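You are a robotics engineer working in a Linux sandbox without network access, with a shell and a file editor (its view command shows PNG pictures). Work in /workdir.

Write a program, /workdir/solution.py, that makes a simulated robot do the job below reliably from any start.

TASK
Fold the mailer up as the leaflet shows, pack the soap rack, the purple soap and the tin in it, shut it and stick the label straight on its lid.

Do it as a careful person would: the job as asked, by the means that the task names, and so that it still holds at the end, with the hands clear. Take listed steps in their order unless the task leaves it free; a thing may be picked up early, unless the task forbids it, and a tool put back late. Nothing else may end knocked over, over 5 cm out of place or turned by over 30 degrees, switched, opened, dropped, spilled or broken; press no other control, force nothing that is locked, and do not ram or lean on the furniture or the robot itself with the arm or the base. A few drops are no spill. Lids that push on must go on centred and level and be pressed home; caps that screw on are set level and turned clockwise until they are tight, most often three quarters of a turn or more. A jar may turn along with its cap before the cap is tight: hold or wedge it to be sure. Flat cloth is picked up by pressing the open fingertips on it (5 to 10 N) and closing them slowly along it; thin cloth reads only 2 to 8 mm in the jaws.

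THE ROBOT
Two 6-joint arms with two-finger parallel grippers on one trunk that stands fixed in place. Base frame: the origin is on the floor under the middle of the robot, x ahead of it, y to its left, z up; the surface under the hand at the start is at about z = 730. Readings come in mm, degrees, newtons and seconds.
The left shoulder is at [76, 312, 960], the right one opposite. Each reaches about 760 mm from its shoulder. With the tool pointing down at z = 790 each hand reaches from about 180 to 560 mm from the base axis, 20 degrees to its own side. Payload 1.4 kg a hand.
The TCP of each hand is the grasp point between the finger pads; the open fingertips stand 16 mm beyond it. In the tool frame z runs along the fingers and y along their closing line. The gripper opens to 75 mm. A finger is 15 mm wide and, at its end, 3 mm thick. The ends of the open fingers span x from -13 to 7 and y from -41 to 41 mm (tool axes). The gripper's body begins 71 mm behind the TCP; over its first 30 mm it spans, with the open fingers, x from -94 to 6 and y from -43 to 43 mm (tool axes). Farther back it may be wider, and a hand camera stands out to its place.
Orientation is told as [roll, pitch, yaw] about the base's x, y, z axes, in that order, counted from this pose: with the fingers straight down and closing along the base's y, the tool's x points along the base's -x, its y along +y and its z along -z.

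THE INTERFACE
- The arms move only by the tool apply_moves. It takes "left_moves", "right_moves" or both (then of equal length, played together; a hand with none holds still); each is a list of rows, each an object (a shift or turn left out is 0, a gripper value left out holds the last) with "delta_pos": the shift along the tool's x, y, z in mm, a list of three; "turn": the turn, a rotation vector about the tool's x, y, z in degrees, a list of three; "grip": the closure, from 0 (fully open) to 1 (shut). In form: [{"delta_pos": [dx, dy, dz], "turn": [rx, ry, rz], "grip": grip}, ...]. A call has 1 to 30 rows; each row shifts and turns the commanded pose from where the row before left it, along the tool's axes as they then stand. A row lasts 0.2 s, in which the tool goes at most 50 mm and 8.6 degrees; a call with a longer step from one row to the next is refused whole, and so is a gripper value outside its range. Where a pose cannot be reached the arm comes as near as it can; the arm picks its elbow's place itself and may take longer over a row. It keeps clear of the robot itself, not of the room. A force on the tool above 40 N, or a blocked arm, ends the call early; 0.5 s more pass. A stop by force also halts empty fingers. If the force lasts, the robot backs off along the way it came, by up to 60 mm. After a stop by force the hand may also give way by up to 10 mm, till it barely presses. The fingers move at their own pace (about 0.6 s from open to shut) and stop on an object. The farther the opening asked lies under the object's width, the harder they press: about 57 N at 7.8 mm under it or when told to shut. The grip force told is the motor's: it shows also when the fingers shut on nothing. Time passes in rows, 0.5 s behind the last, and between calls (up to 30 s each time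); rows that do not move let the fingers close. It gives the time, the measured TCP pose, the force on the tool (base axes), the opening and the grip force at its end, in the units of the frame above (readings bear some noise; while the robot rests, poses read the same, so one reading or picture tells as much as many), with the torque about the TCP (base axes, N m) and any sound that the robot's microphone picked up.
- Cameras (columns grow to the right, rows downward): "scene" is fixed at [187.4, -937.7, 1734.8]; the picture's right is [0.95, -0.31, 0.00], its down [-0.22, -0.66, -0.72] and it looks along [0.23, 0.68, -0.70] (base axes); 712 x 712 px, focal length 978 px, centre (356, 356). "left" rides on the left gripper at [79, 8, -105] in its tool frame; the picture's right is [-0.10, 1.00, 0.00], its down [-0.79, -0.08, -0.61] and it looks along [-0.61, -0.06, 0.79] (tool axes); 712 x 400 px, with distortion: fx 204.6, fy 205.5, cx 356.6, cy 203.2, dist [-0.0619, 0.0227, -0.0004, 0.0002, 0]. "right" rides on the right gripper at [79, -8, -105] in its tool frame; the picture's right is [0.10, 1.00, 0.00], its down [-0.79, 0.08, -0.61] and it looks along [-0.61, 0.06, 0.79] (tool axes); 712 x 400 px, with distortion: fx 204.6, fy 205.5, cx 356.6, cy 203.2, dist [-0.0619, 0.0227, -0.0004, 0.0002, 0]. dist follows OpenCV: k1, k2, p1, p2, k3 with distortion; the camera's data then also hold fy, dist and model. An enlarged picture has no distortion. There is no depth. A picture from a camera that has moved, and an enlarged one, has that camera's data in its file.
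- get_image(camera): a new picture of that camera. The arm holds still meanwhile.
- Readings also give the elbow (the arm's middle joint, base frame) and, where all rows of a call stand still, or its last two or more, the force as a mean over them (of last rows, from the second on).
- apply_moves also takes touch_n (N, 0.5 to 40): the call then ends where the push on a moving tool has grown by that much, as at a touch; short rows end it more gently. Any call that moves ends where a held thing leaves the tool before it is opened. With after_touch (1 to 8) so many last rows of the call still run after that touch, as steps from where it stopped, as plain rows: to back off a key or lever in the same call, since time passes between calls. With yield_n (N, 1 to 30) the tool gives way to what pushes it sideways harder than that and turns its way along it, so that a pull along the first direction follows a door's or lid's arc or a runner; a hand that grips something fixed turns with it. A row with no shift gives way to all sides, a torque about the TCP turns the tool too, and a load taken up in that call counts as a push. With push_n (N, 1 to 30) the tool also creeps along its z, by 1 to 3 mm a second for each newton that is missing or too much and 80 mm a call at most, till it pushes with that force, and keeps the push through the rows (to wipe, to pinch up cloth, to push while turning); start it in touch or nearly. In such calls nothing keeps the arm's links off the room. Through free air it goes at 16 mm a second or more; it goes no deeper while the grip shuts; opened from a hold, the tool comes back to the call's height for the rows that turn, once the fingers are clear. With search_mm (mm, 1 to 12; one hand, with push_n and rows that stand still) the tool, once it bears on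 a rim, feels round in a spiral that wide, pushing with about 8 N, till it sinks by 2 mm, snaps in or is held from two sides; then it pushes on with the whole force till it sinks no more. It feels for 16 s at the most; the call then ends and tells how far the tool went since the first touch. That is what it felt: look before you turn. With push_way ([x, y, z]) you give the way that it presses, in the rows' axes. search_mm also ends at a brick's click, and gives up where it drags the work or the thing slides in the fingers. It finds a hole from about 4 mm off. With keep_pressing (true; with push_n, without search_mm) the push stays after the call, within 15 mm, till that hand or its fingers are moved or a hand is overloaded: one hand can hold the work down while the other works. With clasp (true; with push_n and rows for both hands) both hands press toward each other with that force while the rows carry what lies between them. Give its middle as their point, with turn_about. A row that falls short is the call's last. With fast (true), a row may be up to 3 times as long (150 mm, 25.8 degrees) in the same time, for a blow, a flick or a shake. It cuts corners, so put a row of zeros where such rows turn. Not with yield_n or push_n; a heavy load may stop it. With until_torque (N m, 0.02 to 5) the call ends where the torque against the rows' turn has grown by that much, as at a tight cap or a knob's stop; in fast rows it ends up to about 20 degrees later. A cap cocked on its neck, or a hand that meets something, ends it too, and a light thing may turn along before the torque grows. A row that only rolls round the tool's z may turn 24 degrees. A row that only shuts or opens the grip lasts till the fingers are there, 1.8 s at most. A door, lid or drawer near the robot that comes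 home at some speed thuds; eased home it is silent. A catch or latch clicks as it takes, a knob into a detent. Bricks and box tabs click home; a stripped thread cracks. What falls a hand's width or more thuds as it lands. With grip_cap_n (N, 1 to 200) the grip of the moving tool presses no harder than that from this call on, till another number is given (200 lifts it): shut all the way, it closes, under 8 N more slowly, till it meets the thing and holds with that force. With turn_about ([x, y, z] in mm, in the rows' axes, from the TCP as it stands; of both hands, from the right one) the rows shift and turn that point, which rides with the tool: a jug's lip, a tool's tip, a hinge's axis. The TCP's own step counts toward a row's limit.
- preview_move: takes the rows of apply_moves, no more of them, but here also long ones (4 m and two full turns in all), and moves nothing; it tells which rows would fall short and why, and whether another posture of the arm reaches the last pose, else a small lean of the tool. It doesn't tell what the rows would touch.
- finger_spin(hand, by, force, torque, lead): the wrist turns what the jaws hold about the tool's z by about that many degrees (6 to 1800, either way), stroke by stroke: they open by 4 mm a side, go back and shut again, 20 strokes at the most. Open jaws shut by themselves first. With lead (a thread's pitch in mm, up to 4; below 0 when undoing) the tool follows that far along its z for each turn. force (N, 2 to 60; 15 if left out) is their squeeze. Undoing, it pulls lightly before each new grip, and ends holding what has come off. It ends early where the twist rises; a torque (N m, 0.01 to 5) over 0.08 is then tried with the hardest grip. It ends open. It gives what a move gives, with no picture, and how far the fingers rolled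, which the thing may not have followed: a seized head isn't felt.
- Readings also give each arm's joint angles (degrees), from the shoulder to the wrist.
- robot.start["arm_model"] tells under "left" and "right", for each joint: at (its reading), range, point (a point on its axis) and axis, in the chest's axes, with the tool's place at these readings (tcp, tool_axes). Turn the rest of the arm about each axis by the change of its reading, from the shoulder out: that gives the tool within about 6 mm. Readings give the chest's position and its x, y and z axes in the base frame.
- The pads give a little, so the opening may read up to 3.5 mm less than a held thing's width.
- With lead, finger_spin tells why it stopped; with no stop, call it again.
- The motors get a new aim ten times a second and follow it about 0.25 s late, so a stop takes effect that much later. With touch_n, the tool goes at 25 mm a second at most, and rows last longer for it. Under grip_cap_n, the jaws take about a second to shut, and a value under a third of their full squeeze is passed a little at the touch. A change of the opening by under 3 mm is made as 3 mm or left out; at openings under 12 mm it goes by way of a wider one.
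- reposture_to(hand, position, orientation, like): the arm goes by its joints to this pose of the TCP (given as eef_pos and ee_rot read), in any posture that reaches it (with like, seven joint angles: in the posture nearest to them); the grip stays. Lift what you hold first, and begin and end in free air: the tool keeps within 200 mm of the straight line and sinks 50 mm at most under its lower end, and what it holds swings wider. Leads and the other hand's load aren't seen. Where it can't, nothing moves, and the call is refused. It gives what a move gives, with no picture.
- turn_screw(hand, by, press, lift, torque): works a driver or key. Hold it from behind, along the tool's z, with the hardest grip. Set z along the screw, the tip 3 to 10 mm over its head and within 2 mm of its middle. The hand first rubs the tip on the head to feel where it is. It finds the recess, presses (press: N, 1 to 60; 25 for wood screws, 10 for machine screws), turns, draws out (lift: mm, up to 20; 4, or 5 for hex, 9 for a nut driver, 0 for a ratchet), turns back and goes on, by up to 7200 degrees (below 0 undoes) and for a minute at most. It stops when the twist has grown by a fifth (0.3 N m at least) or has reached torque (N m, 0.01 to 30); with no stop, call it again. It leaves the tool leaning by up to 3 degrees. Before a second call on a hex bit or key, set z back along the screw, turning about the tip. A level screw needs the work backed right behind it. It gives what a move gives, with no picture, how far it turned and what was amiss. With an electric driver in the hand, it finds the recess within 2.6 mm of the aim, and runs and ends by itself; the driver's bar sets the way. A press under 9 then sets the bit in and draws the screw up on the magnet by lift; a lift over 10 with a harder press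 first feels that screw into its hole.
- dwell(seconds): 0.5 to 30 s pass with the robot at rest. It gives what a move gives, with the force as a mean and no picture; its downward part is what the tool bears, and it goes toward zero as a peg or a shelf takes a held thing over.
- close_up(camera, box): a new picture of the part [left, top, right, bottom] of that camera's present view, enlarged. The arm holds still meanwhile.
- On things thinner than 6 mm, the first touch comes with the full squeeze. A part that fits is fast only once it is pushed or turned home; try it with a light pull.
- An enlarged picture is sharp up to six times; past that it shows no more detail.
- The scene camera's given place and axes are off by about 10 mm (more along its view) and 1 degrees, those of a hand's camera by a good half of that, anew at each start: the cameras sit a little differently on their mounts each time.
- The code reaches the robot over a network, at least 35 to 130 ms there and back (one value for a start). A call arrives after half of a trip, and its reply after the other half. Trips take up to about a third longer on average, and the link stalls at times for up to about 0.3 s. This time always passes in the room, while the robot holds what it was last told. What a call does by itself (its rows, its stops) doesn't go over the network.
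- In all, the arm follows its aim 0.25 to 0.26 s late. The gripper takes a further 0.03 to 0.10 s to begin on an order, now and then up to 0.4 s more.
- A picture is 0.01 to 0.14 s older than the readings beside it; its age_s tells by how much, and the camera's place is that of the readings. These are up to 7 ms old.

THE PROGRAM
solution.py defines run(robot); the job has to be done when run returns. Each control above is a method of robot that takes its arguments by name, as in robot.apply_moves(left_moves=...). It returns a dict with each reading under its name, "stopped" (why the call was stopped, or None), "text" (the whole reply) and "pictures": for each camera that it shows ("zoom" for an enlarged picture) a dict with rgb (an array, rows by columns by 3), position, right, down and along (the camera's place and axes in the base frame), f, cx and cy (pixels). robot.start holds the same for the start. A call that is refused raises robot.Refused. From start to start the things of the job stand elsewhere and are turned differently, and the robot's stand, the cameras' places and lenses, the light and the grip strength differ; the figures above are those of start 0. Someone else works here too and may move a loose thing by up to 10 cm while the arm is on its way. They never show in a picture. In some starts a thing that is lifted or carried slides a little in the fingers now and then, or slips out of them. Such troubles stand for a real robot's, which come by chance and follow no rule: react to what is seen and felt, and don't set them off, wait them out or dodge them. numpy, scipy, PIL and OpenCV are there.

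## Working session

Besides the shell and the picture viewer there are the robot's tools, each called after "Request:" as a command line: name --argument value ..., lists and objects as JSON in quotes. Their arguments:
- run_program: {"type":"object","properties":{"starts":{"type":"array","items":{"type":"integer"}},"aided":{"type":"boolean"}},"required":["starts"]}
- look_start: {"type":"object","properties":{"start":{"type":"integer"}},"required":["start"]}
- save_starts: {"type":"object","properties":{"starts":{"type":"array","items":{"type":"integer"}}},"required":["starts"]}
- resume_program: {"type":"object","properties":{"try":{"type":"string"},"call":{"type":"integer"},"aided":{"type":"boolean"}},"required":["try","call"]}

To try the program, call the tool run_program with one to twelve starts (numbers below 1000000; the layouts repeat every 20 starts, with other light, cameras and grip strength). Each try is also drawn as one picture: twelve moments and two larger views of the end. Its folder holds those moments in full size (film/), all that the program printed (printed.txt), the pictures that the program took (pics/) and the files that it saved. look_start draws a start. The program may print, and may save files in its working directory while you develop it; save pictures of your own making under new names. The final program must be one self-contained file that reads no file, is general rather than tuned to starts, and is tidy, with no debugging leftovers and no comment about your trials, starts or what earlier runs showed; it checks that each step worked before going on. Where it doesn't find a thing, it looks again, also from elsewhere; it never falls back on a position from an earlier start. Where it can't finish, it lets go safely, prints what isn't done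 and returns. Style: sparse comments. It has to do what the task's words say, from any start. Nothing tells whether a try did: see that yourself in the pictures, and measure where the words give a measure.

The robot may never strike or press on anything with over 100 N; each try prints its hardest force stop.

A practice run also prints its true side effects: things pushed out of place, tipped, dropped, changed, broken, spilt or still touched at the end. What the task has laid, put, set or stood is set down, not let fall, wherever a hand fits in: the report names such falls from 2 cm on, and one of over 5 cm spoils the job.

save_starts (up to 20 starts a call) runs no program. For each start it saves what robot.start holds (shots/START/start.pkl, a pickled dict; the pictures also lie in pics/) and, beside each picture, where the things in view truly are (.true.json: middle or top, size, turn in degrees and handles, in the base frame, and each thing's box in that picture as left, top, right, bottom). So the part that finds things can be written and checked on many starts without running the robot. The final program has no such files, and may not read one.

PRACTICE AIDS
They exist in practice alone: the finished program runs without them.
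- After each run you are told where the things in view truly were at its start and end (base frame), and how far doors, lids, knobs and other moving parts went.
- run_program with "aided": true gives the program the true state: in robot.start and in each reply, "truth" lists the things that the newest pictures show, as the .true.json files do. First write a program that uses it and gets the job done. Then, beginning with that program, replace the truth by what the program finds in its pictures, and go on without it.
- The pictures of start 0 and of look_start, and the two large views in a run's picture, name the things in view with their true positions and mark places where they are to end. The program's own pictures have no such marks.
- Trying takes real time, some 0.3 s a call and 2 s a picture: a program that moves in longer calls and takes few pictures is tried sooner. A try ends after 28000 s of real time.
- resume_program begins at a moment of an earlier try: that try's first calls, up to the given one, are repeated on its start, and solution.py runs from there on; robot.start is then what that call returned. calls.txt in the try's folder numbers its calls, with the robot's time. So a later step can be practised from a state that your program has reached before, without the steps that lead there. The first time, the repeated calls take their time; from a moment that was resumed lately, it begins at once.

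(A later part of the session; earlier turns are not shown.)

```bash
cd /workdir && for s in 9 39 31; do grep -E '^28\.' runs/080_start$s/trace.txt | grep take_la | sed -E 's/ take_la:[0-9]+//; s/ [0-9]+,[0-9]+,-?[0-9]+ t0.* r@/ r@/' | cut -c1-100 | sed -n '7,11p'; echo; done
```

```text
28.501 r@[130 -418 70] e[-7 0 -5] w32.2 f[2 0 -5] lab[169. -402. 76.] y12 t0
28.502 r@[139 -417 79] e[2 1 4] w32.2 f[0 0 -4] lab[169. -402. 76.] y12 t0
28.503 r@[139 -418 81] e[1 0 1] w16.3 f[-2 -1 -6] lab[169. -402. 76.] y12 t0
28.504 r@[143 -418 88] e[3 -1 4] w0.4 f[-1 1 2] lab[172. -402. 85.] y11 t5 STOP
28.513 371,38,-12 t0 LI88 L91 RT84 l@[-140 263 218] e[1 -2 -2] w0.0 f[0 0 2] lab[171. -401. 75.] y11

28.503 r@[149 -443 74] e[-2 0 -1] w32.2 f[2 -2 -1] lab[178. -419. 76.] y25 t0
28.504 r@[151 -443 75] e[0 0 0] w32.2 f[-2 0 -1] lab[178. -419. 76.] y25 t0
28.505 r@[153 -443 78] e[2 0 -1] w16.1 f[-2 -1 -5] lab[178. -419. 76.] y25 t0
28.506 r@[159 -443 91] e[6 -1 8] w0.2 f[0 0 3] lab[183. -419. 85.] y24 t11 STOP
28.515 376,47,-12 t0 L92 l@[-142 256 220] e[2 0 0] w0.0 f[5 0 1] lab[181. -419. 75.] y24 t1

28.502 r@[137 -423 73] e[-3 0 -2] w32.3 f[0 -3 2] lab[169. -406. 76.] y14 t0
28.503 r@[142 -422 75] e[2 1 0] w32.3 f[-3 0 4] lab[169. -406. 76.] y14 t0
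28.504 r@[136 -423 74] e[-5 -1 -5] w15.5 f[2 -3 -6] lab[169. -406. 76.] y14 t0
28.505 r@[146 -423 90] e[4 -1 7] w0.0 f[-2 0 -2] lab[179. -405. 82.] y16 t0
28.506 r@[158 -420 146] e[2 -2 1] w0.0 f[0 1 -4] lab[185. -402. 121.] y16 t41
```

```bash
cd /workdir && wc -l src/*.py && cat build.sh && cat src/a_core.py
```

```text
  409 src/a_core.py
  237 src/b_vision.py
  807 src/c_job.py
  100 src/z_hook.py
 1553 total
#!/bin/bash
# ./build.sh final | ./build.sh dev LAST RETRY [rundir step last]...
cd /workdir
if [ "$1" = final ]; then cat src/a_core.py src/b_vision.py src/c_job.py > solution.py; exit; fi
cat src/a_core.py src/b_vision.py src/c_job.py src/z_hook.py $EXTRA > solution.py
python3 - "$@" >> solution.py <<'P'
import sys,pickle,base64
a=sys.argv; r=[]
for k in range(4,len(a),3):
    d=pickle.load(open('runs/%s/log.pkl'%a[k],'rb'))[1][int(a[k+1])]; r.append((int(a[k+1]),int(a[k+2]),d)); print('resume',a[k],'call',d['n'],file=sys.stderr)
import os; print('LAST, RETRY, RESUME = %s, %s, %r'%(a[2],a[3],r and base64.b64encode(pickle.dumps(r)).decode())); print('TRACE = [%s]'%os.environ.get('TRACE',''))
P
"""Folds a roll-end mailer, packs it, shuts it and labels it. Units: mm, degrees, newtons.

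The mailer's frame has X toward the lid, Y to the left and its origin on the table under the middle of the base.
"""
from collections import Counter
from contextlib import suppress
from functools import partial
from typing import NamedTuple

import cv2
import numpy as np
from scipy.ndimage import map_coordinates
from scipy.optimize import least_squares
from scipy.spatial.transform import Rotation

TABLE = 730.0
TRIM = 12.0
SIDE = {'left': 1, 'right': -1}
OTHER = {'left': 'right', 'right': 'left'}
DOWN = np.diag([-1.0, 1.0, -1.0])
ZERO = np.zeros(3)


class Setback(Exception):
    """A step went wrong and may be tried again."""


class Unfinished(Exception):
    """The job cannot go on."""


def rot(*vector):
    return cv2.Rodrigues(np.radians(np.array(vector, float)))[0]


def rotvec(R):
    return Rotation.from_matrix(R).as_rotvec(degrees=True)


def yaw_of(R):
    return np.degrees(np.arctan2(R[1, 0] - R[0, 1], R[0, 0] + R[1, 1]))


def up(z):
    return np.array([0.0, 0.0, z])


def tool(yaw=0, lean=0, toward=0):
    """Fingers down, turned by yaw, then leaned so that they point toward the given heading."""
    a = np.radians(toward)
    return rot(lean * np.sin(a), -lean * np.cos(a), 0) @ rot(0, 0, yaw) @ DOWN


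class Aim(NamedTuple):
    """A TCP pose, with the jaws' opening and the force to exert there."""
    p: np.ndarray
    R: np.ndarray
    jaws: float = 0.0
    push: np.ndarray = ZERO

    @property
    def tip(self):
        return self.p + 16 * self.R[:, 2]

    def moved(self, shift):
        return self._replace(p=self.p + shift, push=ZERO)

    def back(self, distance):
        return self.moved(-distance * self.R[:, 2])

    def opened(self, jaws):
        return self._replace(jaws=jaws)

    def pushing(self, force):
        return self._replace(push=np.array(force, float))

    def turned(self, M, about):
        return Aim(about + M @ (self.p - about), M @ self.R, self.jaws)


def tip_at(point, R, jaws=0.0):
    return Aim(np.array(point, float) - 16 * R[:, 2], R, jaws)


# ---------------------------------------------------------------- arms

LIMITS = np.array([[-148, 173], [-88, 118], [2, 175], [-88, 88], [2, 178], [-118, 118]], float)
UPPER, FORE, KINK, WRIST = 264.0, np.hypot(245, 60), np.degrees(np.arctan2(60, 245)), 74.1
HAND = np.array([44.0, 0.0, 166.2])
STIFFNESS = np.array([80, 80, 80, 10, 10, 10.0])  # N m per radian
FLEX = np.array([0, 0.06, 0.12, 0.6, 0.4, 0])     # degrees per N m that the motors don't read
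DROOP = np.array([0, 0.013, 0.1, 0, 0.7, 0])      # degrees per N m that the motors fall short


def chain(hand, q):
    """TCP place and axes, and each joint's point and axis."""
    s = SIDE[hand]
    p, R, joints = np.array([60.0, 300 * s, 960]), np.eye(3), []
    links = [((0, 0, 0), (0, 0, -s), q[0]), ((20, 0, 0), (0, 1, 0), q[1]), ((0, 0, UPPER), (0, 1, 0), q[2]),
             ((-60, 0, 245), (0, 1, 0), q[3]), ((0, 0, WRIST), (-s, 0, 0), q[4] - 90), ((0, 0, 0), (0, 0, -s), q[5])]
    for shift, axis, angle in links:
        p = p + R @ shift
        joints.append((p, R @ axis))
        R = R @ rot(*np.multiply(axis, angle))
    return p + R @ HAND, R, joints


def forward(hand, q):
    return Aim(*chain(hand, q)[:2])


def inverse(hand, aim):
    """Joint angles for a pose, and how far they are from their limits."""
    s = SIDE[hand]
    w = aim.p - aim.R @ HAND - [60, 300 * s, 960]
    azimuth = np.degrees(np.arctan2(w[1], w[0]))
    M = rot(0, 0, -azimuth) @ aim.R
    pitch = np.degrees(np.arctan2(M[0, 2], M[2, 2])) % 360
    sway = np.degrees(np.arcsin(np.clip(-M[1, 2], -1, 1)))
    spin = yaw_of((rot(0, pitch, 0) @ rot(sway, 0, 0)).T @ M)
    r = np.hypot(w[0], w[1]) - 20 - WRIST * np.sin(np.radians(pitch))
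    z = w[2] - WRIST * np.cos(np.radians(pitch))
    bend = np.arccos(np.clip((r * r + z * z - UPPER ** 2 - FORE ** 2) / (2 * UPPER * FORE), -1, 1))
    shoulder = np.degrees(np.arctan2(r, z) - np.arctan2(FORE * np.sin(bend), UPPER + FORE * np.cos(bend)))
    elbow = np.degrees(bend) + KINK
    q = np.array([-s * azimuth, shoulder, elbow, pitch - shoulder - elbow, 90 - s * sway, -s * spin])
    return q, min((q - LIMITS[:, 0]).min(), (LIMITS[:, 1] - q).min(), UPPER + FORE - np.hypot(r, z))


def torques(hand, q, push=ZERO):
    """Joint torques from the arm's weight, and those that a push with the fingertips takes."""
    p, R, joints = chain(hand, q)
    o, axes = (np.array(x) for x in zip(*joints))
    masses = [(1.24, (o[1] + o[2]) / 2), (0.85, (o[2] + o[3]) / 2), (0.46, 0.3 * o[3] + 0.7 * o[4]),
              (0.35, o[4] + 20 * R[:, 2]), (0.55, p + R @ [-40, 0, -95])]

    def moment(point, force):
        return (np.cross(point - o, force) * axes).sum(1) / 1000

    weight = sum(moment(c, up(-9.81 * m)) * (np.arange(6) <= k + 1) for k, (m, c) in enumerate(masses))
    return weight, moment(p + 16 * R[:, 2], push)


class Arm:
    """Turns true poses into commands, allowing for joint offsets, sag, friction and softness."""

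    def __init__(self, hand, reply):
        self.hand = hand
        self.errors = np.zeros(12)  # joint offsets, then shift and turn of the camera's mount
        self.update(reply)
        self.command, self.goal = self.read, self.pose.opened(self.width)
        self.relax()

    def update(self, reply):
        R = Rotation.from_euler('xyz', reply[self.hand + '_ee_rot'], degrees=True).as_matrix() @ DOWN
        self.read = Aim(np.array(reply[self.hand + '_eef_pos'], float), R)
        self.q = inverse(self.hand, self.read)[0]
        self.flexed = self.q + FLEX * torques(self.hand, self.q)[0]
        self.width = reply[self.hand + '_width']

    def relax(self):
        self.goal = self.pose.opened(self.goal.jaws)
        self.last_q, self.bias, self.drive = self.q, np.zeros(6), np.zeros(6)

    @property
    def pose(self):
        return forward(self.hand, self.flexed + self.errors[:6])

    @property
    def miss(self):
        pose = self.pose
        return max(np.linalg.norm(pose.p - self.goal.p), np.linalg.norm(rotvec(pose.R @ self.goal.R.T)))

    def motors(self, aim):
        q = inverse(self.hand, aim)[0]
        return q - self.errors[:6] - FLEX * torques(self.hand, q)[0]

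    def correct(self, gain):
        cap = np.array([4, 4, 3, 12, 12, 8.0])
        self.bias = np.clip(self.bias + gain * (self.motors(self.goal) - self.q), -cap, cap)

    def path(self, aims, step, turn, by_joints):
        def rows_between(a, b):
            return max(np.linalg.norm(b.p - a.p) / step, np.linalg.norm(rotvec(a.R.T @ b.R)) / turn)

        out = []
        for a, b in zip([self.goal, *aims], aims):
            if by_joints:
                q0, q1 = inverse(self.hand, a)[0], inverse(self.hand, b)[0]
                poses = [forward(self.hand, q) for q in np.linspace(q0, q1, 21)]
                n = 1 + int(20 * max(map(rows_between, poses, poses[1:])))
                out += [forward(self.hand, q0 + (q1 - q0) * t).opened(b.jaws if t > 0.6 else a.jaws)
                        for t in np.arange(1, n + 1) / n]
            else:
                n = max(1, int(np.ceil(max(rows_between(a, b), np.linalg.norm(b.push - a.push) / 4) - 1e-6)))
                v = rotvec(a.R.T @ b.R)
                out += [Aim(a.p + (b.p - a.p) * t, a.R @ rot(*v * t), b.jaws, a.push + (b.push - a.push) * t)
                        for t in np.arange(1, n + 1) / n]
        if min(inverse(self.hand, aim)[1] for aim in out) < -12:
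            raise Setback(f'out of the {self.hand} arm\'s reach')
        return out

    def row(self, aim):
        q = self.motors(aim)
        weight, load = torques(self.hand, q, aim.push)
        q = q + np.degrees(load / STIFFNESS) + self.bias
        self.drive = np.clip(self.drive + (q - self.last_q) / 0.06, -1, 1)
        self.last_q, self.goal = q, aim
        friction = np.array([0.25, 0.155 * abs(weight[1]), 0.95, 0.95, 0.75, 0.77])
        q = np.clip(q + self.drive * friction - DROOP * weight, LIMITS[:, 0] + 0.3, LIMITS[:, 1] - 0.3)
        q[2] = max(q[2], KINK + 5)
        old, new = self.command, forward(self.hand, q)
        shift, turn = old.R.T @ (new.p - old.p), rotvec(old.R.T @ new.R)
        scale = 1 / max(1, np.linalg.norm(shift) / 49, np.linalg.norm(turn) / 8.5)
        shift, turn = shift * scale, turn * scale
        self.command = Aim(old.p + old.R @ shift, old.R @ rot(*turn))
        return {'delta_pos': shift.tolist(), 'turn': turn.tolist(), 'grip': float(np.clip(1 - aim.jaws / 75, 0, 1))}


class Rig:
    """Both arms, moved together."""

    def __init__(self, robot):
        self.robot = robot
        self.arms = {hand: Arm(hand, robot.start) for hand in SIDE}
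        self.clicks = 0

    def note(self, reply):
        for arm in self.arms.values():
            arm.update(reply)
        self.clicks += 'click' in reply['text']
        return reply

    def wait(self, seconds):
        self.note(self.robot.dwell(seconds=seconds))

    def anchor(self, arm, pose):
        """Rows are relative; this sets the commanded pose outright."""
        angles = Rotation.from_matrix(pose.R @ DOWN).as_euler('xyz', degrees=True)
        self.note(self.robot.reposture_to(hand=arm.hand, position=pose.p.tolist(), orientation=angles.tolist(),
                                          like=np.insert(arm.q, 2, 0).tolist()))
        arm.command = pose

    def play(self, part, options):
        """One call. Tells why it ended early, if it did."""
        rows = {hand + '_moves': [self.arms[hand].row(aim) for aim in aims] for hand, aims in part.items()}
        reply = self.note(self.robot.apply_moves(**rows, **options))
        if reply['stopped']:
            for arm in self.arms.values():
                arm.command = arm.read
        elif 'out of reach' in reply['text']:
            for hand in part:
                self.anchor(self.arms[hand], self.arms[hand].read)
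            return 'the pose is out of reach'
        return reply['stopped']

    def move(self, hand, *aims, **how):
        self.go({hand: aims}, **how)

    def go(self, ways, step=25, turn=6, hold=1, gain=None, settle=0, chunk=30, by_joints=False, **options):
        """Play the aims. With a gain, what each call of `chunk` rows misses is made up in the next."""
        paths = {hand: self.arms[hand].path(aims, step, turn, by_joints) for hand, aims in ways.items()}
        arms = [self.arms[hand] for hand in ways]
        if gain is None:
            for arm in arms:
                arm.bias = np.zeros(6)
        n = max(map(len, paths.values())) + hold
        paths = {hand: path + path[-1:] * (n - len(path)) for hand, path in paths.items()}
        i = stops = 0
        while i < n + settle:
            part = {hand: path[i:i + chunk] or path[-1:] for hand, path in paths.items()}
            why = self.play(part, options)
            if why:
                stops += 1
                if stops > 3 or not ('held' in why or 'reach' in why):
                    for arm in self.arms.values():
                        arm.relax()
                    raise Setback(why)
                if i < n:
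                    i += int(np.argmin(sum(np.linalg.norm([aim.p for aim in aims] - self.arms[hand].pose.p, axis=1)
                                           for hand, aims in part.items())))
                for hand, arm in self.arms.items():
                    paths.setdefault(hand, [arm.goal] * n)
                continue
            i = min(i + chunk, n) if i < n else i + 1
            if gain is None:
                continue
            if i >= n and all(arm.miss < 1.5 for arm in arms):
                break
            for arm in arms:
                arm.correct(gain)

    def swing(self, aims, hold=1):
        """Through free air, by the joints."""
        self.go({hand: [aim] for hand, aim in aims.items()}, by_joints=True, step=35, turn=8, hold=hold)
        for hand in aims:
            arm = self.arms[hand]
            if arm.miss > 8 or np.abs(arm.q - arm.motors(arm.goal)).max() > 2.5:
                self.anchor(arm, arm.command)


EXACT = dict(gain=0.8, settle=2)


# ---------------------------------------------------------------- the mailer

class Panel(NamedTuple):
    parent: str
    hinge: tuple
    axis: tuple
    shape: list
    thick: float = 2.8


def mailer_panels():
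    def mirrored(half):
        return half + [(x, -y) for x, y in half[::-1]]

    panels = {
        'base': Panel('', (), (), mirrored([(-45.5, 83.2), (45.5, 83.2)])),
        'front': Panel('base', (-45.5, 0), (0, 1), mirrored([(-114.3, 80), (-45.5, 80)])),
        'back': Panel('base', (45.5, 0), (0, -1), mirrored([(45.5, 80), (114.5, 80)])),
        'lid': Panel('back', (114.5, 0), (0, -1), mirrored([(114.5, 72), (202.5, 72)])),
        'flap': Panel('lid', (202.5, 0), (0, -1),
                      mirrored([(202.5, 67.3), (244, 67.3), (252, 65.6), (259, 61), (264, 54), (265.7, 45.3)]))}
    ear = [(49.3, 80), (49.3, 116.5), (53.5, 120.8), (97, 120.8), (112, 95), (112.6, 80)]
    inner = [(-42.8, 159), (-40, 225), (-10, 225), (-8, 228.5), (8, 228.5), (10, 225), (40, 225), (42.8, 159)]
    wing = [(117.7, 72), (119, 84), (122.3, 93), (127, 102), (138.6, 116.5), (154.5, 131.3), (175, 131.3), (195.5, 72)]
    for side, s in SIDE.items():
        for name, parent, shape in (
                ('front ear', 'front', [(-x, y) for x, y in ear]), ('back ear', 'back', ear), ('wing', 'lid', wing),
                ('outer', 'base', [(-47, 83.2), (-47, 152.3), (47, 152.3), (47, 83.2)]),
                ('top', side + ' outer', [(-42.8, 152.3), (-42.8, 159), (42.8, 159), (42.8, 152.3)]),
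                ('inner', side + ' top', inner)):
            panels[f'{side} {name}'] = Panel(parent, (0, s * shape[0][1]), (s, 0), [(x, s * y) for x, y in shape])
    return panels


MAILER = mailer_panels()
POSE = ('x', 'y', 'z', 'roll', 'pitch', 'yaw')


def placing(state):
    x, y, z, roll, pitch, yaw = (state.get(key, 0) for key in POSE)
    return rot(0, 0, yaw) @ rot(0, pitch, 0) @ rot(roll, 0, 0), np.array([x, y, z], float)


def frames(state, panels=MAILER):
    """Axes and origin of each panel's mid-plane; the state holds the pose and the angle of each crease."""
    R, p = placing(state)
    out = {}
    for name, panel in panels.items():
        if panel.parent:
            Rp, pp = out[panel.parent]
            M, hinge = rot(*np.multiply([*panel.axis, 0], state.get(name, 0))), np.array([*panel.hinge, 0.0])
            out[name] = Rp @ M, pp + Rp @ (hinge - M @ hinge)
        else:
            out[name] = R, p + R[:, 2] * panel.thick / 2
    return out


def on(frame, x, y, z=0):
    return frame[1] + frame[0] @ [x, y, z]


def inside(points, shape):
    a = np.array(shape, float)
    b = np.roll(a, -1, 0)
    x, y = points[:, :1], points[:, 1:2]
    rise = np.where(a[:, 1] == b[:, 1], 1e-9, b[:, 1] - a[:, 1])
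    return (((a[:, 1] > y) != (b[:, 1] > y)) & (x < a[:, 0] + (y - a[:, 1]) * (b[:, 0] - a[:, 0]) / rise)).sum(1) % 2 == 1


def finger_cloud():
    """Points on the shut fingers, in tool axes, from the fingertip."""
    z, edge, half = np.array([(-66, -95, 27), (-51, -95, 25), (-44, -70, 21.5), (-31, -50, 15.5), (-22, -41, 12),
                              (-12, -31, 8), (5, -14.5, 4.5), (15.5, -4, 2.2)]).T
    return np.array([(x, s * np.interp(h, z, half), h - 16) for h in np.arange(15.5, -66, -1.5) for s in (-1, 1)
                     for x in np.linspace(np.interp(h, z, edge), 7.5, 6)])


FINGERS = finger_cloud()


def pinch(F, name, x, y, heading, flip):
    """Holds a panel by its faces at (x, y), the fingers pointing along `heading` in the flat blank."""
    along, normal = rot(0, 0, heading)[:, 0], up(flip)
    return Aim(on(F[name], x, y), F[name][0] @ np.c_[np.cross(normal, along), normal, along])


def behind(F, name, x, y, R, whole):
    """The shut fingers, their tip over (x, y), just touching a panel's outer face: with their ends, or whole."""
    Q = FINGERS @ R.T @ F[name][0] + [x, y, 0]
    touching = inside(Q, MAILER[name].shape) if whole else FINGERS[:, 2] > -8
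    return tip_at(on(F[name], x, y, -1.4 - Q[touching, 2].max(initial=0)), R)


def bent_by(F, name, points):
    """By how much the points turn an ear or wing on from where it stands; None if they miss it."""
    panel = MAILER[name]
    s, y0 = panel.axis[0], panel.hinge[1]
    Q = (points - F[name][1]) @ F[name][0]
    out = s * (Q[:, 1] - y0)
    r = np.hypot(out, Q[:, 2])
    angle = np.degrees(np.arctan2(Q[:, 2], out) + 1.4 / r)
    hit = inside(np.c_[Q[:, 0], y0 + s * r], panel.shape) & (np.abs(angle) < 70) & (r > 8)
    return angle[hit].max() if hit.any() else None
```

```bash
cd /workdir && sed -n 1,420p src/c_job.py
```

```text
# ---------------------------------------------------------------- hand poses in the mailer's frame

def straddle(s, y, z, jaws, lean, tilt):
    """Open jaws across a side wall, the inner fingertip at (0, y, z)."""
    R = rot(0, -tilt, 0) @ tool(0, lean, -90 * s)
    return tip_at([0, s * y, z] + R[:, 1] * s * jaws / 2, R, jaws)


def astride(x, z, tilt, jaws, force):
    """Jaws open from front to back, the rear fingertip at (x, 0, z)."""
    M = rot(0, -tilt, 0)
    return tip_at([x, 0, z] - M[:, 0] * jaws / 2, M @ tool(90, 32, -90), jaws).pushing(up(-force))


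def on_flap(lid, flap, r, tilt, force, jaws=None):
    """The front fingertip on the tuck flap, r from its crease; the rear one just behind the lid."""
    F = frames({'back': 90, 'lid': lid, 'flap': flap})
    contact, way, normal = on(F['flap'], 202.5 + r, 0, -1.4), rot(0, -tilt, 0)[:, 0], F['lid'][0][:, 2]
    ridge = on(F['lid'], 203.5, 0, -1.4) - contact
    jaws = jaws or max(ridge @ way, ridge @ normal / (way @ normal))
    return astride(*(contact + way * jaws)[::2], tilt, jaws, force)


def in_air(t):
    """The mailer between two hands: the front wall is bent and let back, then the back wall."""
    keys = ('front', 'back', 'lid', 'left wing', 'x', 'y', 'z', 'yaw', 'pitch', 'roll')
    stages = [(8, 0, 0, 4, 432, -62, 880, 34, 26, 13), (35, 30, 15, 6, 402, -85, 840, 24, 20, 3),
              (90, 35, 5, 4, 365, -94, 830, 17, -7, 0), (151, 34, 0, 3, 335, -94, 830, 10, -33, 0),
              (90, 60, 0, 6, 365, -85, 840, 17, 0, 0), (72, 105, -15, 5, 355, -94, 850, 11, 17, -2),
              (62, 157, -43, 7, 355, -95, 850, 7, 37, -2), (88, 86, -38, -9, 369, -95, 840, 21, -2, 0)]
    return {key: np.interp(t, range(len(stages)), values) for key, values in zip(keys, zip(*stages))}


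def lying(x, y, yaw, z=TABLE):
    return {'x': x, 'y': y, 'z': z, 'yaw': yaw}


def placed(aim, state):
    R, p = placing(state)
    return Aim(p + R @ aim.p, R @ aim.R, aim.jaws, R @ aim.push)


# ---------------------------------------------------------------- the job

class Item(NamedTuple):
    top: Thing
    width: float
    height: float

    @property
    def feet(self):
        return self.height - self.top.panels['base'].thick


VIEWS = {'left': [(360, -20, 900, 0, 0, 0), (420, 20, 830, -90, 30, 45), (340, 20, 830, -90, 45, -90),
                  (460, 20, 830, -90, 45, -90), (460, 20, 790, 30, 45, 45), (380, -20, 830, 60, 45, 0),
                  (380, 20, 830, 60, 45, -90), (370, 20, 955, 0, 22, 0)],
         'right': [(360, -120, 900, 0, 0, 0), (340, -160, 880, -90, 30, 45), (460, -160, 830, -90, 45, 90),
                   (460, -20, 880, -60, 30, -45), (460, -120, 830, 30, 15, 45), (460, -70, 880, 90, 30, -45),
                   (340, -160, 830, 90, 45, 45), (370, -160, 955, 0, 22, 0)]}
GOODS = {'soap rack': Item(block(75, 49, 6, (2, -1, -1)), 50, 16),
         'purple soap': Item(block(67, 45, 16, (0, -2, 2)), 46, 17),
         'tin': Item(disc(48, 16, (3, -1, -1.2)), 49, 17)}
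LABEL = block(75, 60, 0.3, (0, 0, 2.5))
BOARD, FEEDER, LID = TABLE + 12, TABLE + 75.3, TABLE + 71.8
LABEL_PLACE = (0, -21)
LOOSE = {'back': 3, 'lid': 8, 'flap': 6, 'left wing': 6, 'right wing': 6}
FLAT = {'x': 20, 'y': 20, 'z': 1.5, 'yaw': 10}


class Job(Rig):
    def __init__(self, robot):
        super().__init__(robot)
        self.box = lying(400, -50, 0)
        self.edge = self.holder = self.tie = self.grasps = self.label = None
        self.stack, self.clicks_before, self.doubts = 3, {}, {}

    def at(self, aim):
        return placed(aim, self.box)

    def way(self, *vector):
        return placing(self.box)[0] @ vector

    def travel(self, hand, aim, hold=1):
        if np.linalg.norm(np.c_[aim.p, 50 * aim.R] - np.c_[self.arms[hand].goal.p, 50 * self.arms[hand].goal.R]) > 3:
            self.swing({hand: aim}, hold)

    def rest(self, *hands):
        self.swing({hand: tip_at((300, SIDE[hand] * 330, 950), DOWN) for hand in hands})

    # ---- looking

    def view(self, hand, thing=None, state=None, margin=30):
        """The camera's whole picture, or the part round a thing, enlarged."""
        arm = self.arms[hand]
        if thing is None:
            return View(arm, self.robot.get_image(camera=hand)['pictures'][hand])
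        R, p = stacked(thing, state, thing.index)
        camera = self.cameras[hand]
        camera.joints = arm.flexed
        camera.p, camera.R = camera.pose(arm.errors)
        uv = camera.pixels(p + turned(R, thing.rim))
        pad = margin * camera.focal[0] / np.linalg.norm(p - camera.p, axis=1).min()
        low, high = np.maximum(uv.min(0) - pad, 0), np.minimum(uv.max(0) + pad, [712, 400])
        if (high - low < 20).any() or (high - low > [500, 280]).any():
            return self.view(hand)
        return View(arm, self.robot.close_up(camera=hand, box=[*map(int, low), *map(int, high)])['pictures']['zoom'])

    def track(self):
        """The mailer goes where the hand that holds it has gone."""
        if self.holder:
            pose = self.arms[self.holder].pose
            turn = yaw_of(pose.R @ self.tie.R.T)
            x, y, _ = pose.p + rot(0, 0, turn) @ (placing(self.box)[1] - self.tie.p)
            self.box.update(x=x, y=y, yaw=self.box['yaw'] + turn)
            self.tie = pose

    def hold(self, hand):
        self.holder, self.tie = hand, self.arms[hand].pose

    def perch(self, hand, x, y):
        level = lying(self.box['x'], self.box['y'], np.clip(self.box['yaw'], -20, 20))
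        return placed(tip_at((x, SIDE[hand] * y, 225), tool(0, 22, 0)), level)

    def measure(self, view, state, creases):
        spread = {**FLAT, **LOOSE}
        state = refine(view, CARD, search(view, CARD, state, 12, 4, 4), spread, (6, 4))
        for name, span in creases.items():
            state = scan(view, CARD, state, name, span)
        state = refine(view, CARD, state, {**spread, **dict.fromkeys(creases, 6)})
        return {**state, 'z': TABLE}, quality(view, CARD, state)

    def expect(self, creases):
        """Notes for the next look each crease's likely angle, and by how much it may be off."""
        for name, (angle, span) in creases.items():
            self.box[name], self.doubts[name] = angle, span

    def look(self, hand, **creases):
        """Measures the mailer from above, and those creases anew that may have moved by the given angles."""
        creases.update(self.doubts)
        for x, y in ((-30, 90), (-45, 150), (-10, 40)):
            self.travel(hand, self.perch(hand, x, y), hold=2)
            self.track()
            view = self.view(hand, CARD, self.box)
            state, score = self.measure(view, self.box, creases)
            if score < 0.6 and not self.holder:
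                view = self.view(hand)
                guess = search(view, CARD, self.box, 144, 45, 8)
                state, score = max((state, score), self.measure(view, guess, creases), key=lambda fit: fit[1])
            if score > 0.45:
                self.box, self.doubts = state, {}
                return view
        raise Unfinished('the mailer cannot be made out')

    def still_there(self, hand, thing, state):
        view = self.view(hand)
        found, expected = support(view, thing, refine(view, thing, state, {'x': 4, 'y': 4, 'yaw': 3}, (5, 3, 2)), 2)
        return found > 0.3 * expected

    def confirm(self, hand, thing, state):
        """Checks from close by that a thing still lies where it was seen."""
        if not self.still_there(hand, thing, state):
            raise Setback('it has been moved')

    def find(self, hand, thing, guess, span, turn, stands, heights):
        """Seeks a thing from each of the stands in turn; it may lie at any of the heights."""
        def best(view, states):
            spread = {'x': 20, 'y': 20, 'z': 1, 'yaw': 20 if turn else 0.01}
            fits = [refine(view, thing, search(view, thing, {**state, 'z': z}, 18, min(turn, 12), 3), spread)
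                    for state in states for z in heights]
            return max(fits, key=partial(quality, view, thing))

        for stand in stands:
            self.travel(hand, stand, hold=2)
            view = self.view(hand)
            state = best(view, candidates(view, thing, {**guess, 'z': heights[0]}, span, turn, 6, 6))
            view = self.view(hand, thing, state)
            state = best(view, [state])
            if quality(view, thing, state) > 0.7:
                return state
        return None

    def calibrate(self):
        """Looks at the flat blank from many sides to learn where the hands truly are."""
        self.cameras = {hand: View(arm, self.robot.start['pictures'][hand]) for hand, arm in self.arms.items()}
        sightings = []
        self.rest(*SIDE)
        for hand, stands in VIEWS.items():
            for stand in stands:
                self.travel(hand, tip_at(stand[:3], tool(*stand[3:])), hold=2)
                view = self.view(hand)
                state = search(view, CARD, self.box, *((40, 8, 8) if sightings else (150, 70, 10)))
                state = refine(view, CARD, state, {'x': 60, 'y': 60, 'z': 40, 'roll': 10, 'pitch': 10, 'yaw': 15},
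                               (20, 14, 8, 5, 3, 2, 1.5))
                if quality(view, CARD, state) > 0.55:
                    sightings.append((view, state))
                    errors, self.box, misfit = calibrate(sightings, lying(state['x'], state['y'], state['yaw']))
                    for name, arm in self.arms.items():
                        arm.errors = errors[name]
            self.rest(hand)
        if min(sum(view.hand == hand for view, _ in sightings) for hand in SIDE) < 4 or misfit > 1.4:
            raise Setback('the views of the blank disagree')
        view = sightings[0][0]
        view.p, view.R = view.pose(errors[view.hand])
        self.edge = table_edge(view, self.box['x'])
        before = placing(self.box)[1]
        self.look('left')
        if np.linalg.norm(placing(self.box)[1] - before) > 12:
            raise Setback('the blank has been moved')

    # ---- front and back wall

    def over_edge(self):
        """How far the table's edge lies in front of the mailer's middle."""
        return (placing(self.box)[1] - [self.edge[0], 0, 0]) @ rot(0, 0, self.edge[1])[:, 0]

    def drag(self):
        """Two fingers behind the side walls draw the blank's front wall over the table's edge."""
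        def fingers(x, y, z, *states, push=ZERO):
            return {hand: [placed(tip_at((x, s * y, z), tool(0, 30, 0)).pushing(push), state) for state in states]
                    for hand, s in SIDE.items()}

        self.look('left')
        if 32 < self.over_edge() < 52 and abs(self.box['yaw'] - self.edge[1]) < 6:
            return
        start = np.array([self.box[key] for key in ('x', 'y', 'yaw')])
        end = np.array([self.edge[0] + 40 + 80 * np.tan(np.radians(self.edge[1])), -80, self.edge[1]])
        self.go(fingers(68, 135, 70, self.box), by_joints=True)
        self.confirm('right', CARD, self.box)
        self.go(fingers(68, 135, 16, self.box), **EXACT)
        self.go(fingers(68, 135, 3, self.box, push=up(-3)), step=5, gain=0.8)
        self.go(fingers(55, 127, 3, *(lying(*k) for k in np.linspace(start, end, 7)), push=(-2, 0, -3)),
                step=10, turn=3, gain=0.8)
        self.box.update(lying(*end + [8, 0, 0]))
        self.go(fingers(60, 135, 60, self.box), step=15)
        self.look('right')
        if not 28 < self.over_edge() < 58:
            raise Setback('the blank is not at the edge')

    def pinches(self, hand):
        return 1.2 < self.arms[hand].width < 4.5

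    def pinched(self, hand, name):
        if not self.pinches(hand):
            raise Setback(f'the {hand} hand does not hold the {name}')

    def see_saw(self):
        """Pressing the overhang down lifts the lid, so that its left wing can be pinched."""
        pivot = np.array([-self.over_edge(), 0, 0])
        finger = tip_at((-98, -25, 2.8), tool(90, 10, 180))
        wing = Aim(on(frames({})['left wing'], 160, 104), pinch(frames({'left wing': 26}), 'left wing', 0, 0, -98, -1).R)
        wing = self.at(wing.turned(rot(0, -18, 0), pivot).moved(up(2)))
        beside = wing.moved(wing.R[:, 2] * [-85, -85, 0]).opened(75)
        self.go({'right': [self.at(finger.moved(up(50)))], 'left': [beside.moved(up(50))]}, by_joints=True)
        self.go({'right': [self.at(finger.moved(up(10)))], 'left': [beside]})
        self.move('right', *(self.at(tip_at(pivot + rot(0, -a, 0) @ (finger.tip - pivot), finger.R)) for a in (0, 9, 18)),
                  step=4, **EXACT)
        self.move('left', wing.opened(75), step=10, **EXACT)
        self.move('left', wing, hold=4, gain=0.8)
        self.pinched('left', 'wing')
        self.move('right', self.at(finger.moved(up(60))), self.at(finger.moved([40, -130, 150])))

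    def hand_over(self):
        """Lifts the blank by the wing and gives its front wall to the right hand."""
        wing, front = ('left wing', 160, 107, -96, -1), ('front', -100, -45, 32, 1)
        left = self.arms['left']
        self.travel('right', tip_at((380, -230, 1020), tool(30, 15, 30)))
        self.move('left', left.goal.turned(rot(0, 12, 0), left.goal.p).moved([30, 0, 40]),
                  pinch(frames(in_air(0)), *wing), step=12, turn=4, hold=2)
        self.pinched('left', 'wing')
        view, state = self.view('right'), {**in_air(0), 'front': 0, 'z': in_air(0)['z'] - 6}
        spread = {'x': 20, 'y': 20, 'z': 10, 'roll': 5, 'pitch': 5, 'yaw': 8, 'back': 2, 'lid': 2, 'left wing': 3}
        state = refine(view, CARD, search(view, CARD, state, 30, 12, 6), spread, (12, 8, 5, 3, 2, 1.5))
        if quality(view, CARD, state) < 0.4:
            raise Setback('the blank does not hang as it should')
        F = frames(state)
        R, p = F['left wing']
        (x, y, _), along = (left.pose.p - p) @ R, left.pose.R[:, 2] @ R
        self.grasps = {'left': ('left wing', x, y, np.degrees(np.arctan2(along[1], along[0])), -1), 'right': front}
        aim = pinch(frames({**state, 'front': 4}), *front).opened(75)
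        self.travel('right', aim.back(70).moved([0, -60, 0]))
        self.move('right', aim.back(70))
        self.move('right', aim, step=10, gain=0.8)
        self.move('right', aim.opened(0), hold=4, gain=0)
        self.pinched('right', 'front wall')

    def bend_walls(self):
        """Card springs back, so each wall is bent as far as it goes and kept there."""
        for a, b, seconds in ((0, 1, 0), (1, 3, 5), (3, 6, 5), (6, 7, 0)):
            stages = [frames(in_air(t)) for t in np.linspace(a, b, (b - a) * 6 + 1)]
            self.go({hand: [pinch(F, *grasp) for F in stages[a > 0:]] for hand, grasp in self.grasps.items()},
                    step=15, turn=7, hold=0, chunk=3, settle=3, gain=0.8)
            for hand in SIDE:
                self.pinched(hand, 'mailer')
            if seconds:
                self.wait(seconds)
        wing = self.arms['left'].goal.opened(75)
        self.move('left', wing, hold=3, gain=0.8)
        self.move('left', wing.back(70), wing.back(110).moved([-20, 0, 30]).opened(0))
        self.box = {**lying(400, -80, 0), 'front': 88, 'back': 72, 'lid': -27}
        self.set_down('right', pinch(frames(self.box), *self.grasps['right']))
        self.look('left', back=15, lid=15)
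        if self.box['back'] < 55:
            raise Unfinished('the back wall does not stay up')

    def set_down(self, hand, aim):
        self.move(hand, aim.moved(up(20)), step=12, turn=4, **EXACT)
        self.move(hand, aim, aim.pushing(up(-9)), step=5, gain=0.8)
        self.pinched(hand, 'front wall')
        self.holder, self.tie = hand, aim

    def carry(self, x, y, yaw):
        self.track()
        pose, origin = self.arms[self.holder].pose, placing(self.box)[1]
        aim = pose.turned(rot(0, 0, yaw - self.box['yaw']), origin).moved([x, y, TABLE] - origin)
        self.move(self.holder, pose.moved(up(20)), step=12, turn=4, hold=0)
        self.box.update(x=x, y=y, yaw=yaw)
        self.set_down(self.holder, aim)
        self.look(OTHER[self.holder])

    def take_front(self, hand):
        """Pinches the front wall; the other hand lets it go."""
        s, other = SIDE[hand], self.holder
        aim = pinch(frames(self.box), 'front', -104, s * 42, -s * 47, s)
        self.travel(hand, aim.moved(self.way(0, s * 40, 70)).opened(22))
        self.move(hand, aim.moved(self.way(0, s * 10, 35)).opened(22), aim.opened(22), step=12, **EXACT)
        self.move(hand, aim, hold=4, gain=0.8)
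        self.pinched(hand, 'front wall')
        self.track()
        self.hold(hand)
        if other:
            away = self.arms[other].goal.moved(ZERO).opened(26)
            self.move(other, away, hold=3)
            self.move(other, away.back(65), step=15, hold=2)
            self.rest(other)
        self.move(hand, aim.pushing(up(-9)), gain=0)

    # ---- ears, side walls, flap and wings

    def sweep(self, hand, name, shape, finger, start, end, seconds):
        """Pushes an ear or wing round its crease, along its normal and just hard enough to keep it moving."""
        angle, force = start, 1
        for _ in range(30):
            aim = min(angle + 18, end)
            normal = frames(shape((angle + aim) / 2))[name][0][:, 2]
            self.move(hand, self.at(finger(aim).pushing(normal * force)), step=20, turn=8, hold=0, gain=0)
            self.track()
            pose, (R, p) = self.arms[hand].pose, placing(self.box)
            gained = bent_by(frames(shape(angle)), name, (pose.tip + FINGERS @ pose.R.T - p) @ R)
            if gained is None:
                break
            angle += gained
            if angle > end - 5:
                break
            force = np.clip(force + 0.075 * np.clip(aim - angle - 4, -16, 16), 0, 9)
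        self.wait(seconds)
        back = [self.at(finger(a)) for a in (125, 100, 75) if a < angle] or [self.arms[hand].goal]
        self.move(hand, *back, back[-1].moved(self.way(0, SIDE[hand] * 55, 50)), step=10)
        return angle

    def ear(self, hand, wall):
        s, end, name = SIDE[hand], 1 if wall == 'back' else -1, f'{hand} {wall} ear'
        loose = wall == 'back' and self.box['back'] < 84

        def shape(angle):
            return {wall: np.interp(angle, (-20, 30, 90, 150), (self.box['back'], 80, 82, 72)) if loose else 89, name: angle}

        def finger(angle):
            R = tool(72 * s, 32, s * (end * np.interp(angle, (0, 150), (-5, 22 if end > 0 else 10)) - 90))
            return behind(frames(shape(angle)), name, 63.5 if end > 0 else -79.5, s * 108, R, False)

        start = finger(-20).moved([end * (14 if loose else 7), 0, 0])
        self.travel(hand, self.at(start.moved([0, s * 60, 70])))
        self.move(hand, self.at(start), **EXACT)
        self.expect({name: (60, 60), 'back': (self.box['back'], 15 if loose else 3)})
        self.sweep(hand, name, shape, finger, -25, 152 if end > 0 else 162, 3)
        self.look(hand)
        if self.box[name] < 66:
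            raise Setback(f'the {name} is not folded in')

    def jaws(self, hand, *rows):
        return [self.at(straddle(SIDE[hand], *row)) for row in rows]

    def scoop(self, hand):
        """The other hand tilts the mailer so that the fingers get under its flat side."""
        s, holder = SIDE[hand], OTHER[hand]
        flat = self.arms[holder].goal.moved(ZERO)
        roll, reach = (12, 228) if s > 0 else (-16, -85)
        raised = flat.turned(rot(*self.way(roll, 0, 0)), placing(self.box)[1] + self.way(0, -reach, 0))
        self.travel(hand, *self.jaws(hand, (260, 130, 0, 55, 0)))
        self.go({holder: [raised], hand: self.jaws(hand, (260, 60, 0, 55, 0))}, step=10)
        self.move(hand, *self.jaws(hand, (200, 48, 0, 58, 0)), step=10)
        self.go({holder: [flat, flat.pushing(up(-10))], hand: self.jaws(hand, (190, 58, 0, 58, 0))}, step=8)
        self.track()

    def roll(self, hand, flat):
        """Raises the side against the ears, rolls it over them and presses its tab into the slot."""
        s, jaws = SIDE[hand], partial(self.jaws, hand)
        servo = dict(step=8, turn=4, hold=0, chunk=3, settle=1, gain=0.8)
        if flat:
            self.scoop(hand)
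            self.move(hand, *jaws((165, 58, 0, 58, 0), (132, 54, 0, 58, 0), (106, 56, 0, 58, 3)), **servo)
            self.move(hand, jaws((86, 58, 0, 58, 5))[0].pushing(self.way(0, -2 * s, 0)), step=6, hold=3, gain=0.5)
            self.move(hand, *jaws((86, 110, 5, 55, 10), (60, 105, 40, 48, 15), (45, 78, 49, 35, 22)), **servo)
        else:
            self.travel(hand, *jaws((150, 150, 70, 45, 10)))
            self.move(hand, *jaws((145, 68, 70, 45, 10)), step=15, gain=0.8)
            self.move(hand, *jaws((95, 72, 70, 45, 10), (72, 91, 70, 45, 10), (51, 99, 70, 45, 15), (40, 91, 60, 40, 20),
                                  (45, 78, 49, 35, 22)), **servo)
        self.move(hand, *jaws((46, 60, 44, 25, 25)), **servo)
        self.move(hand, *jaws((44, 48, 44, 12, 24), (42, 34, 45, 6, 22), (42, 23, 45, 2, 22)), step=6, turn=4, gain=0.8)
        self.move(hand, *jaws((53, 22, 33, 0, 22), (63, 22, 23, 0, 22)), step=5, hold=0, gain=0.8)
        for squeeze, push in ((4, 22), (3, 28)):
            self.move(hand, *jaws((72, 22, 13, 0, 22)), step=5, hold=2, gain=0.8)
            shut = jaws((75, 22, 9.5, 0, 22))[0].opened(0)
            self.move(hand, shut, hold=5, gain=0.8, grip_cap_n=squeeze)
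            self.move(hand, shut.pushing(up(-push)), hold=2, gain=0.8)
            self.move(hand, shut)
            self.move(hand, *jaws((70, 22, 20, 0, 22)), hold=2, grip_cap_n=200)
```

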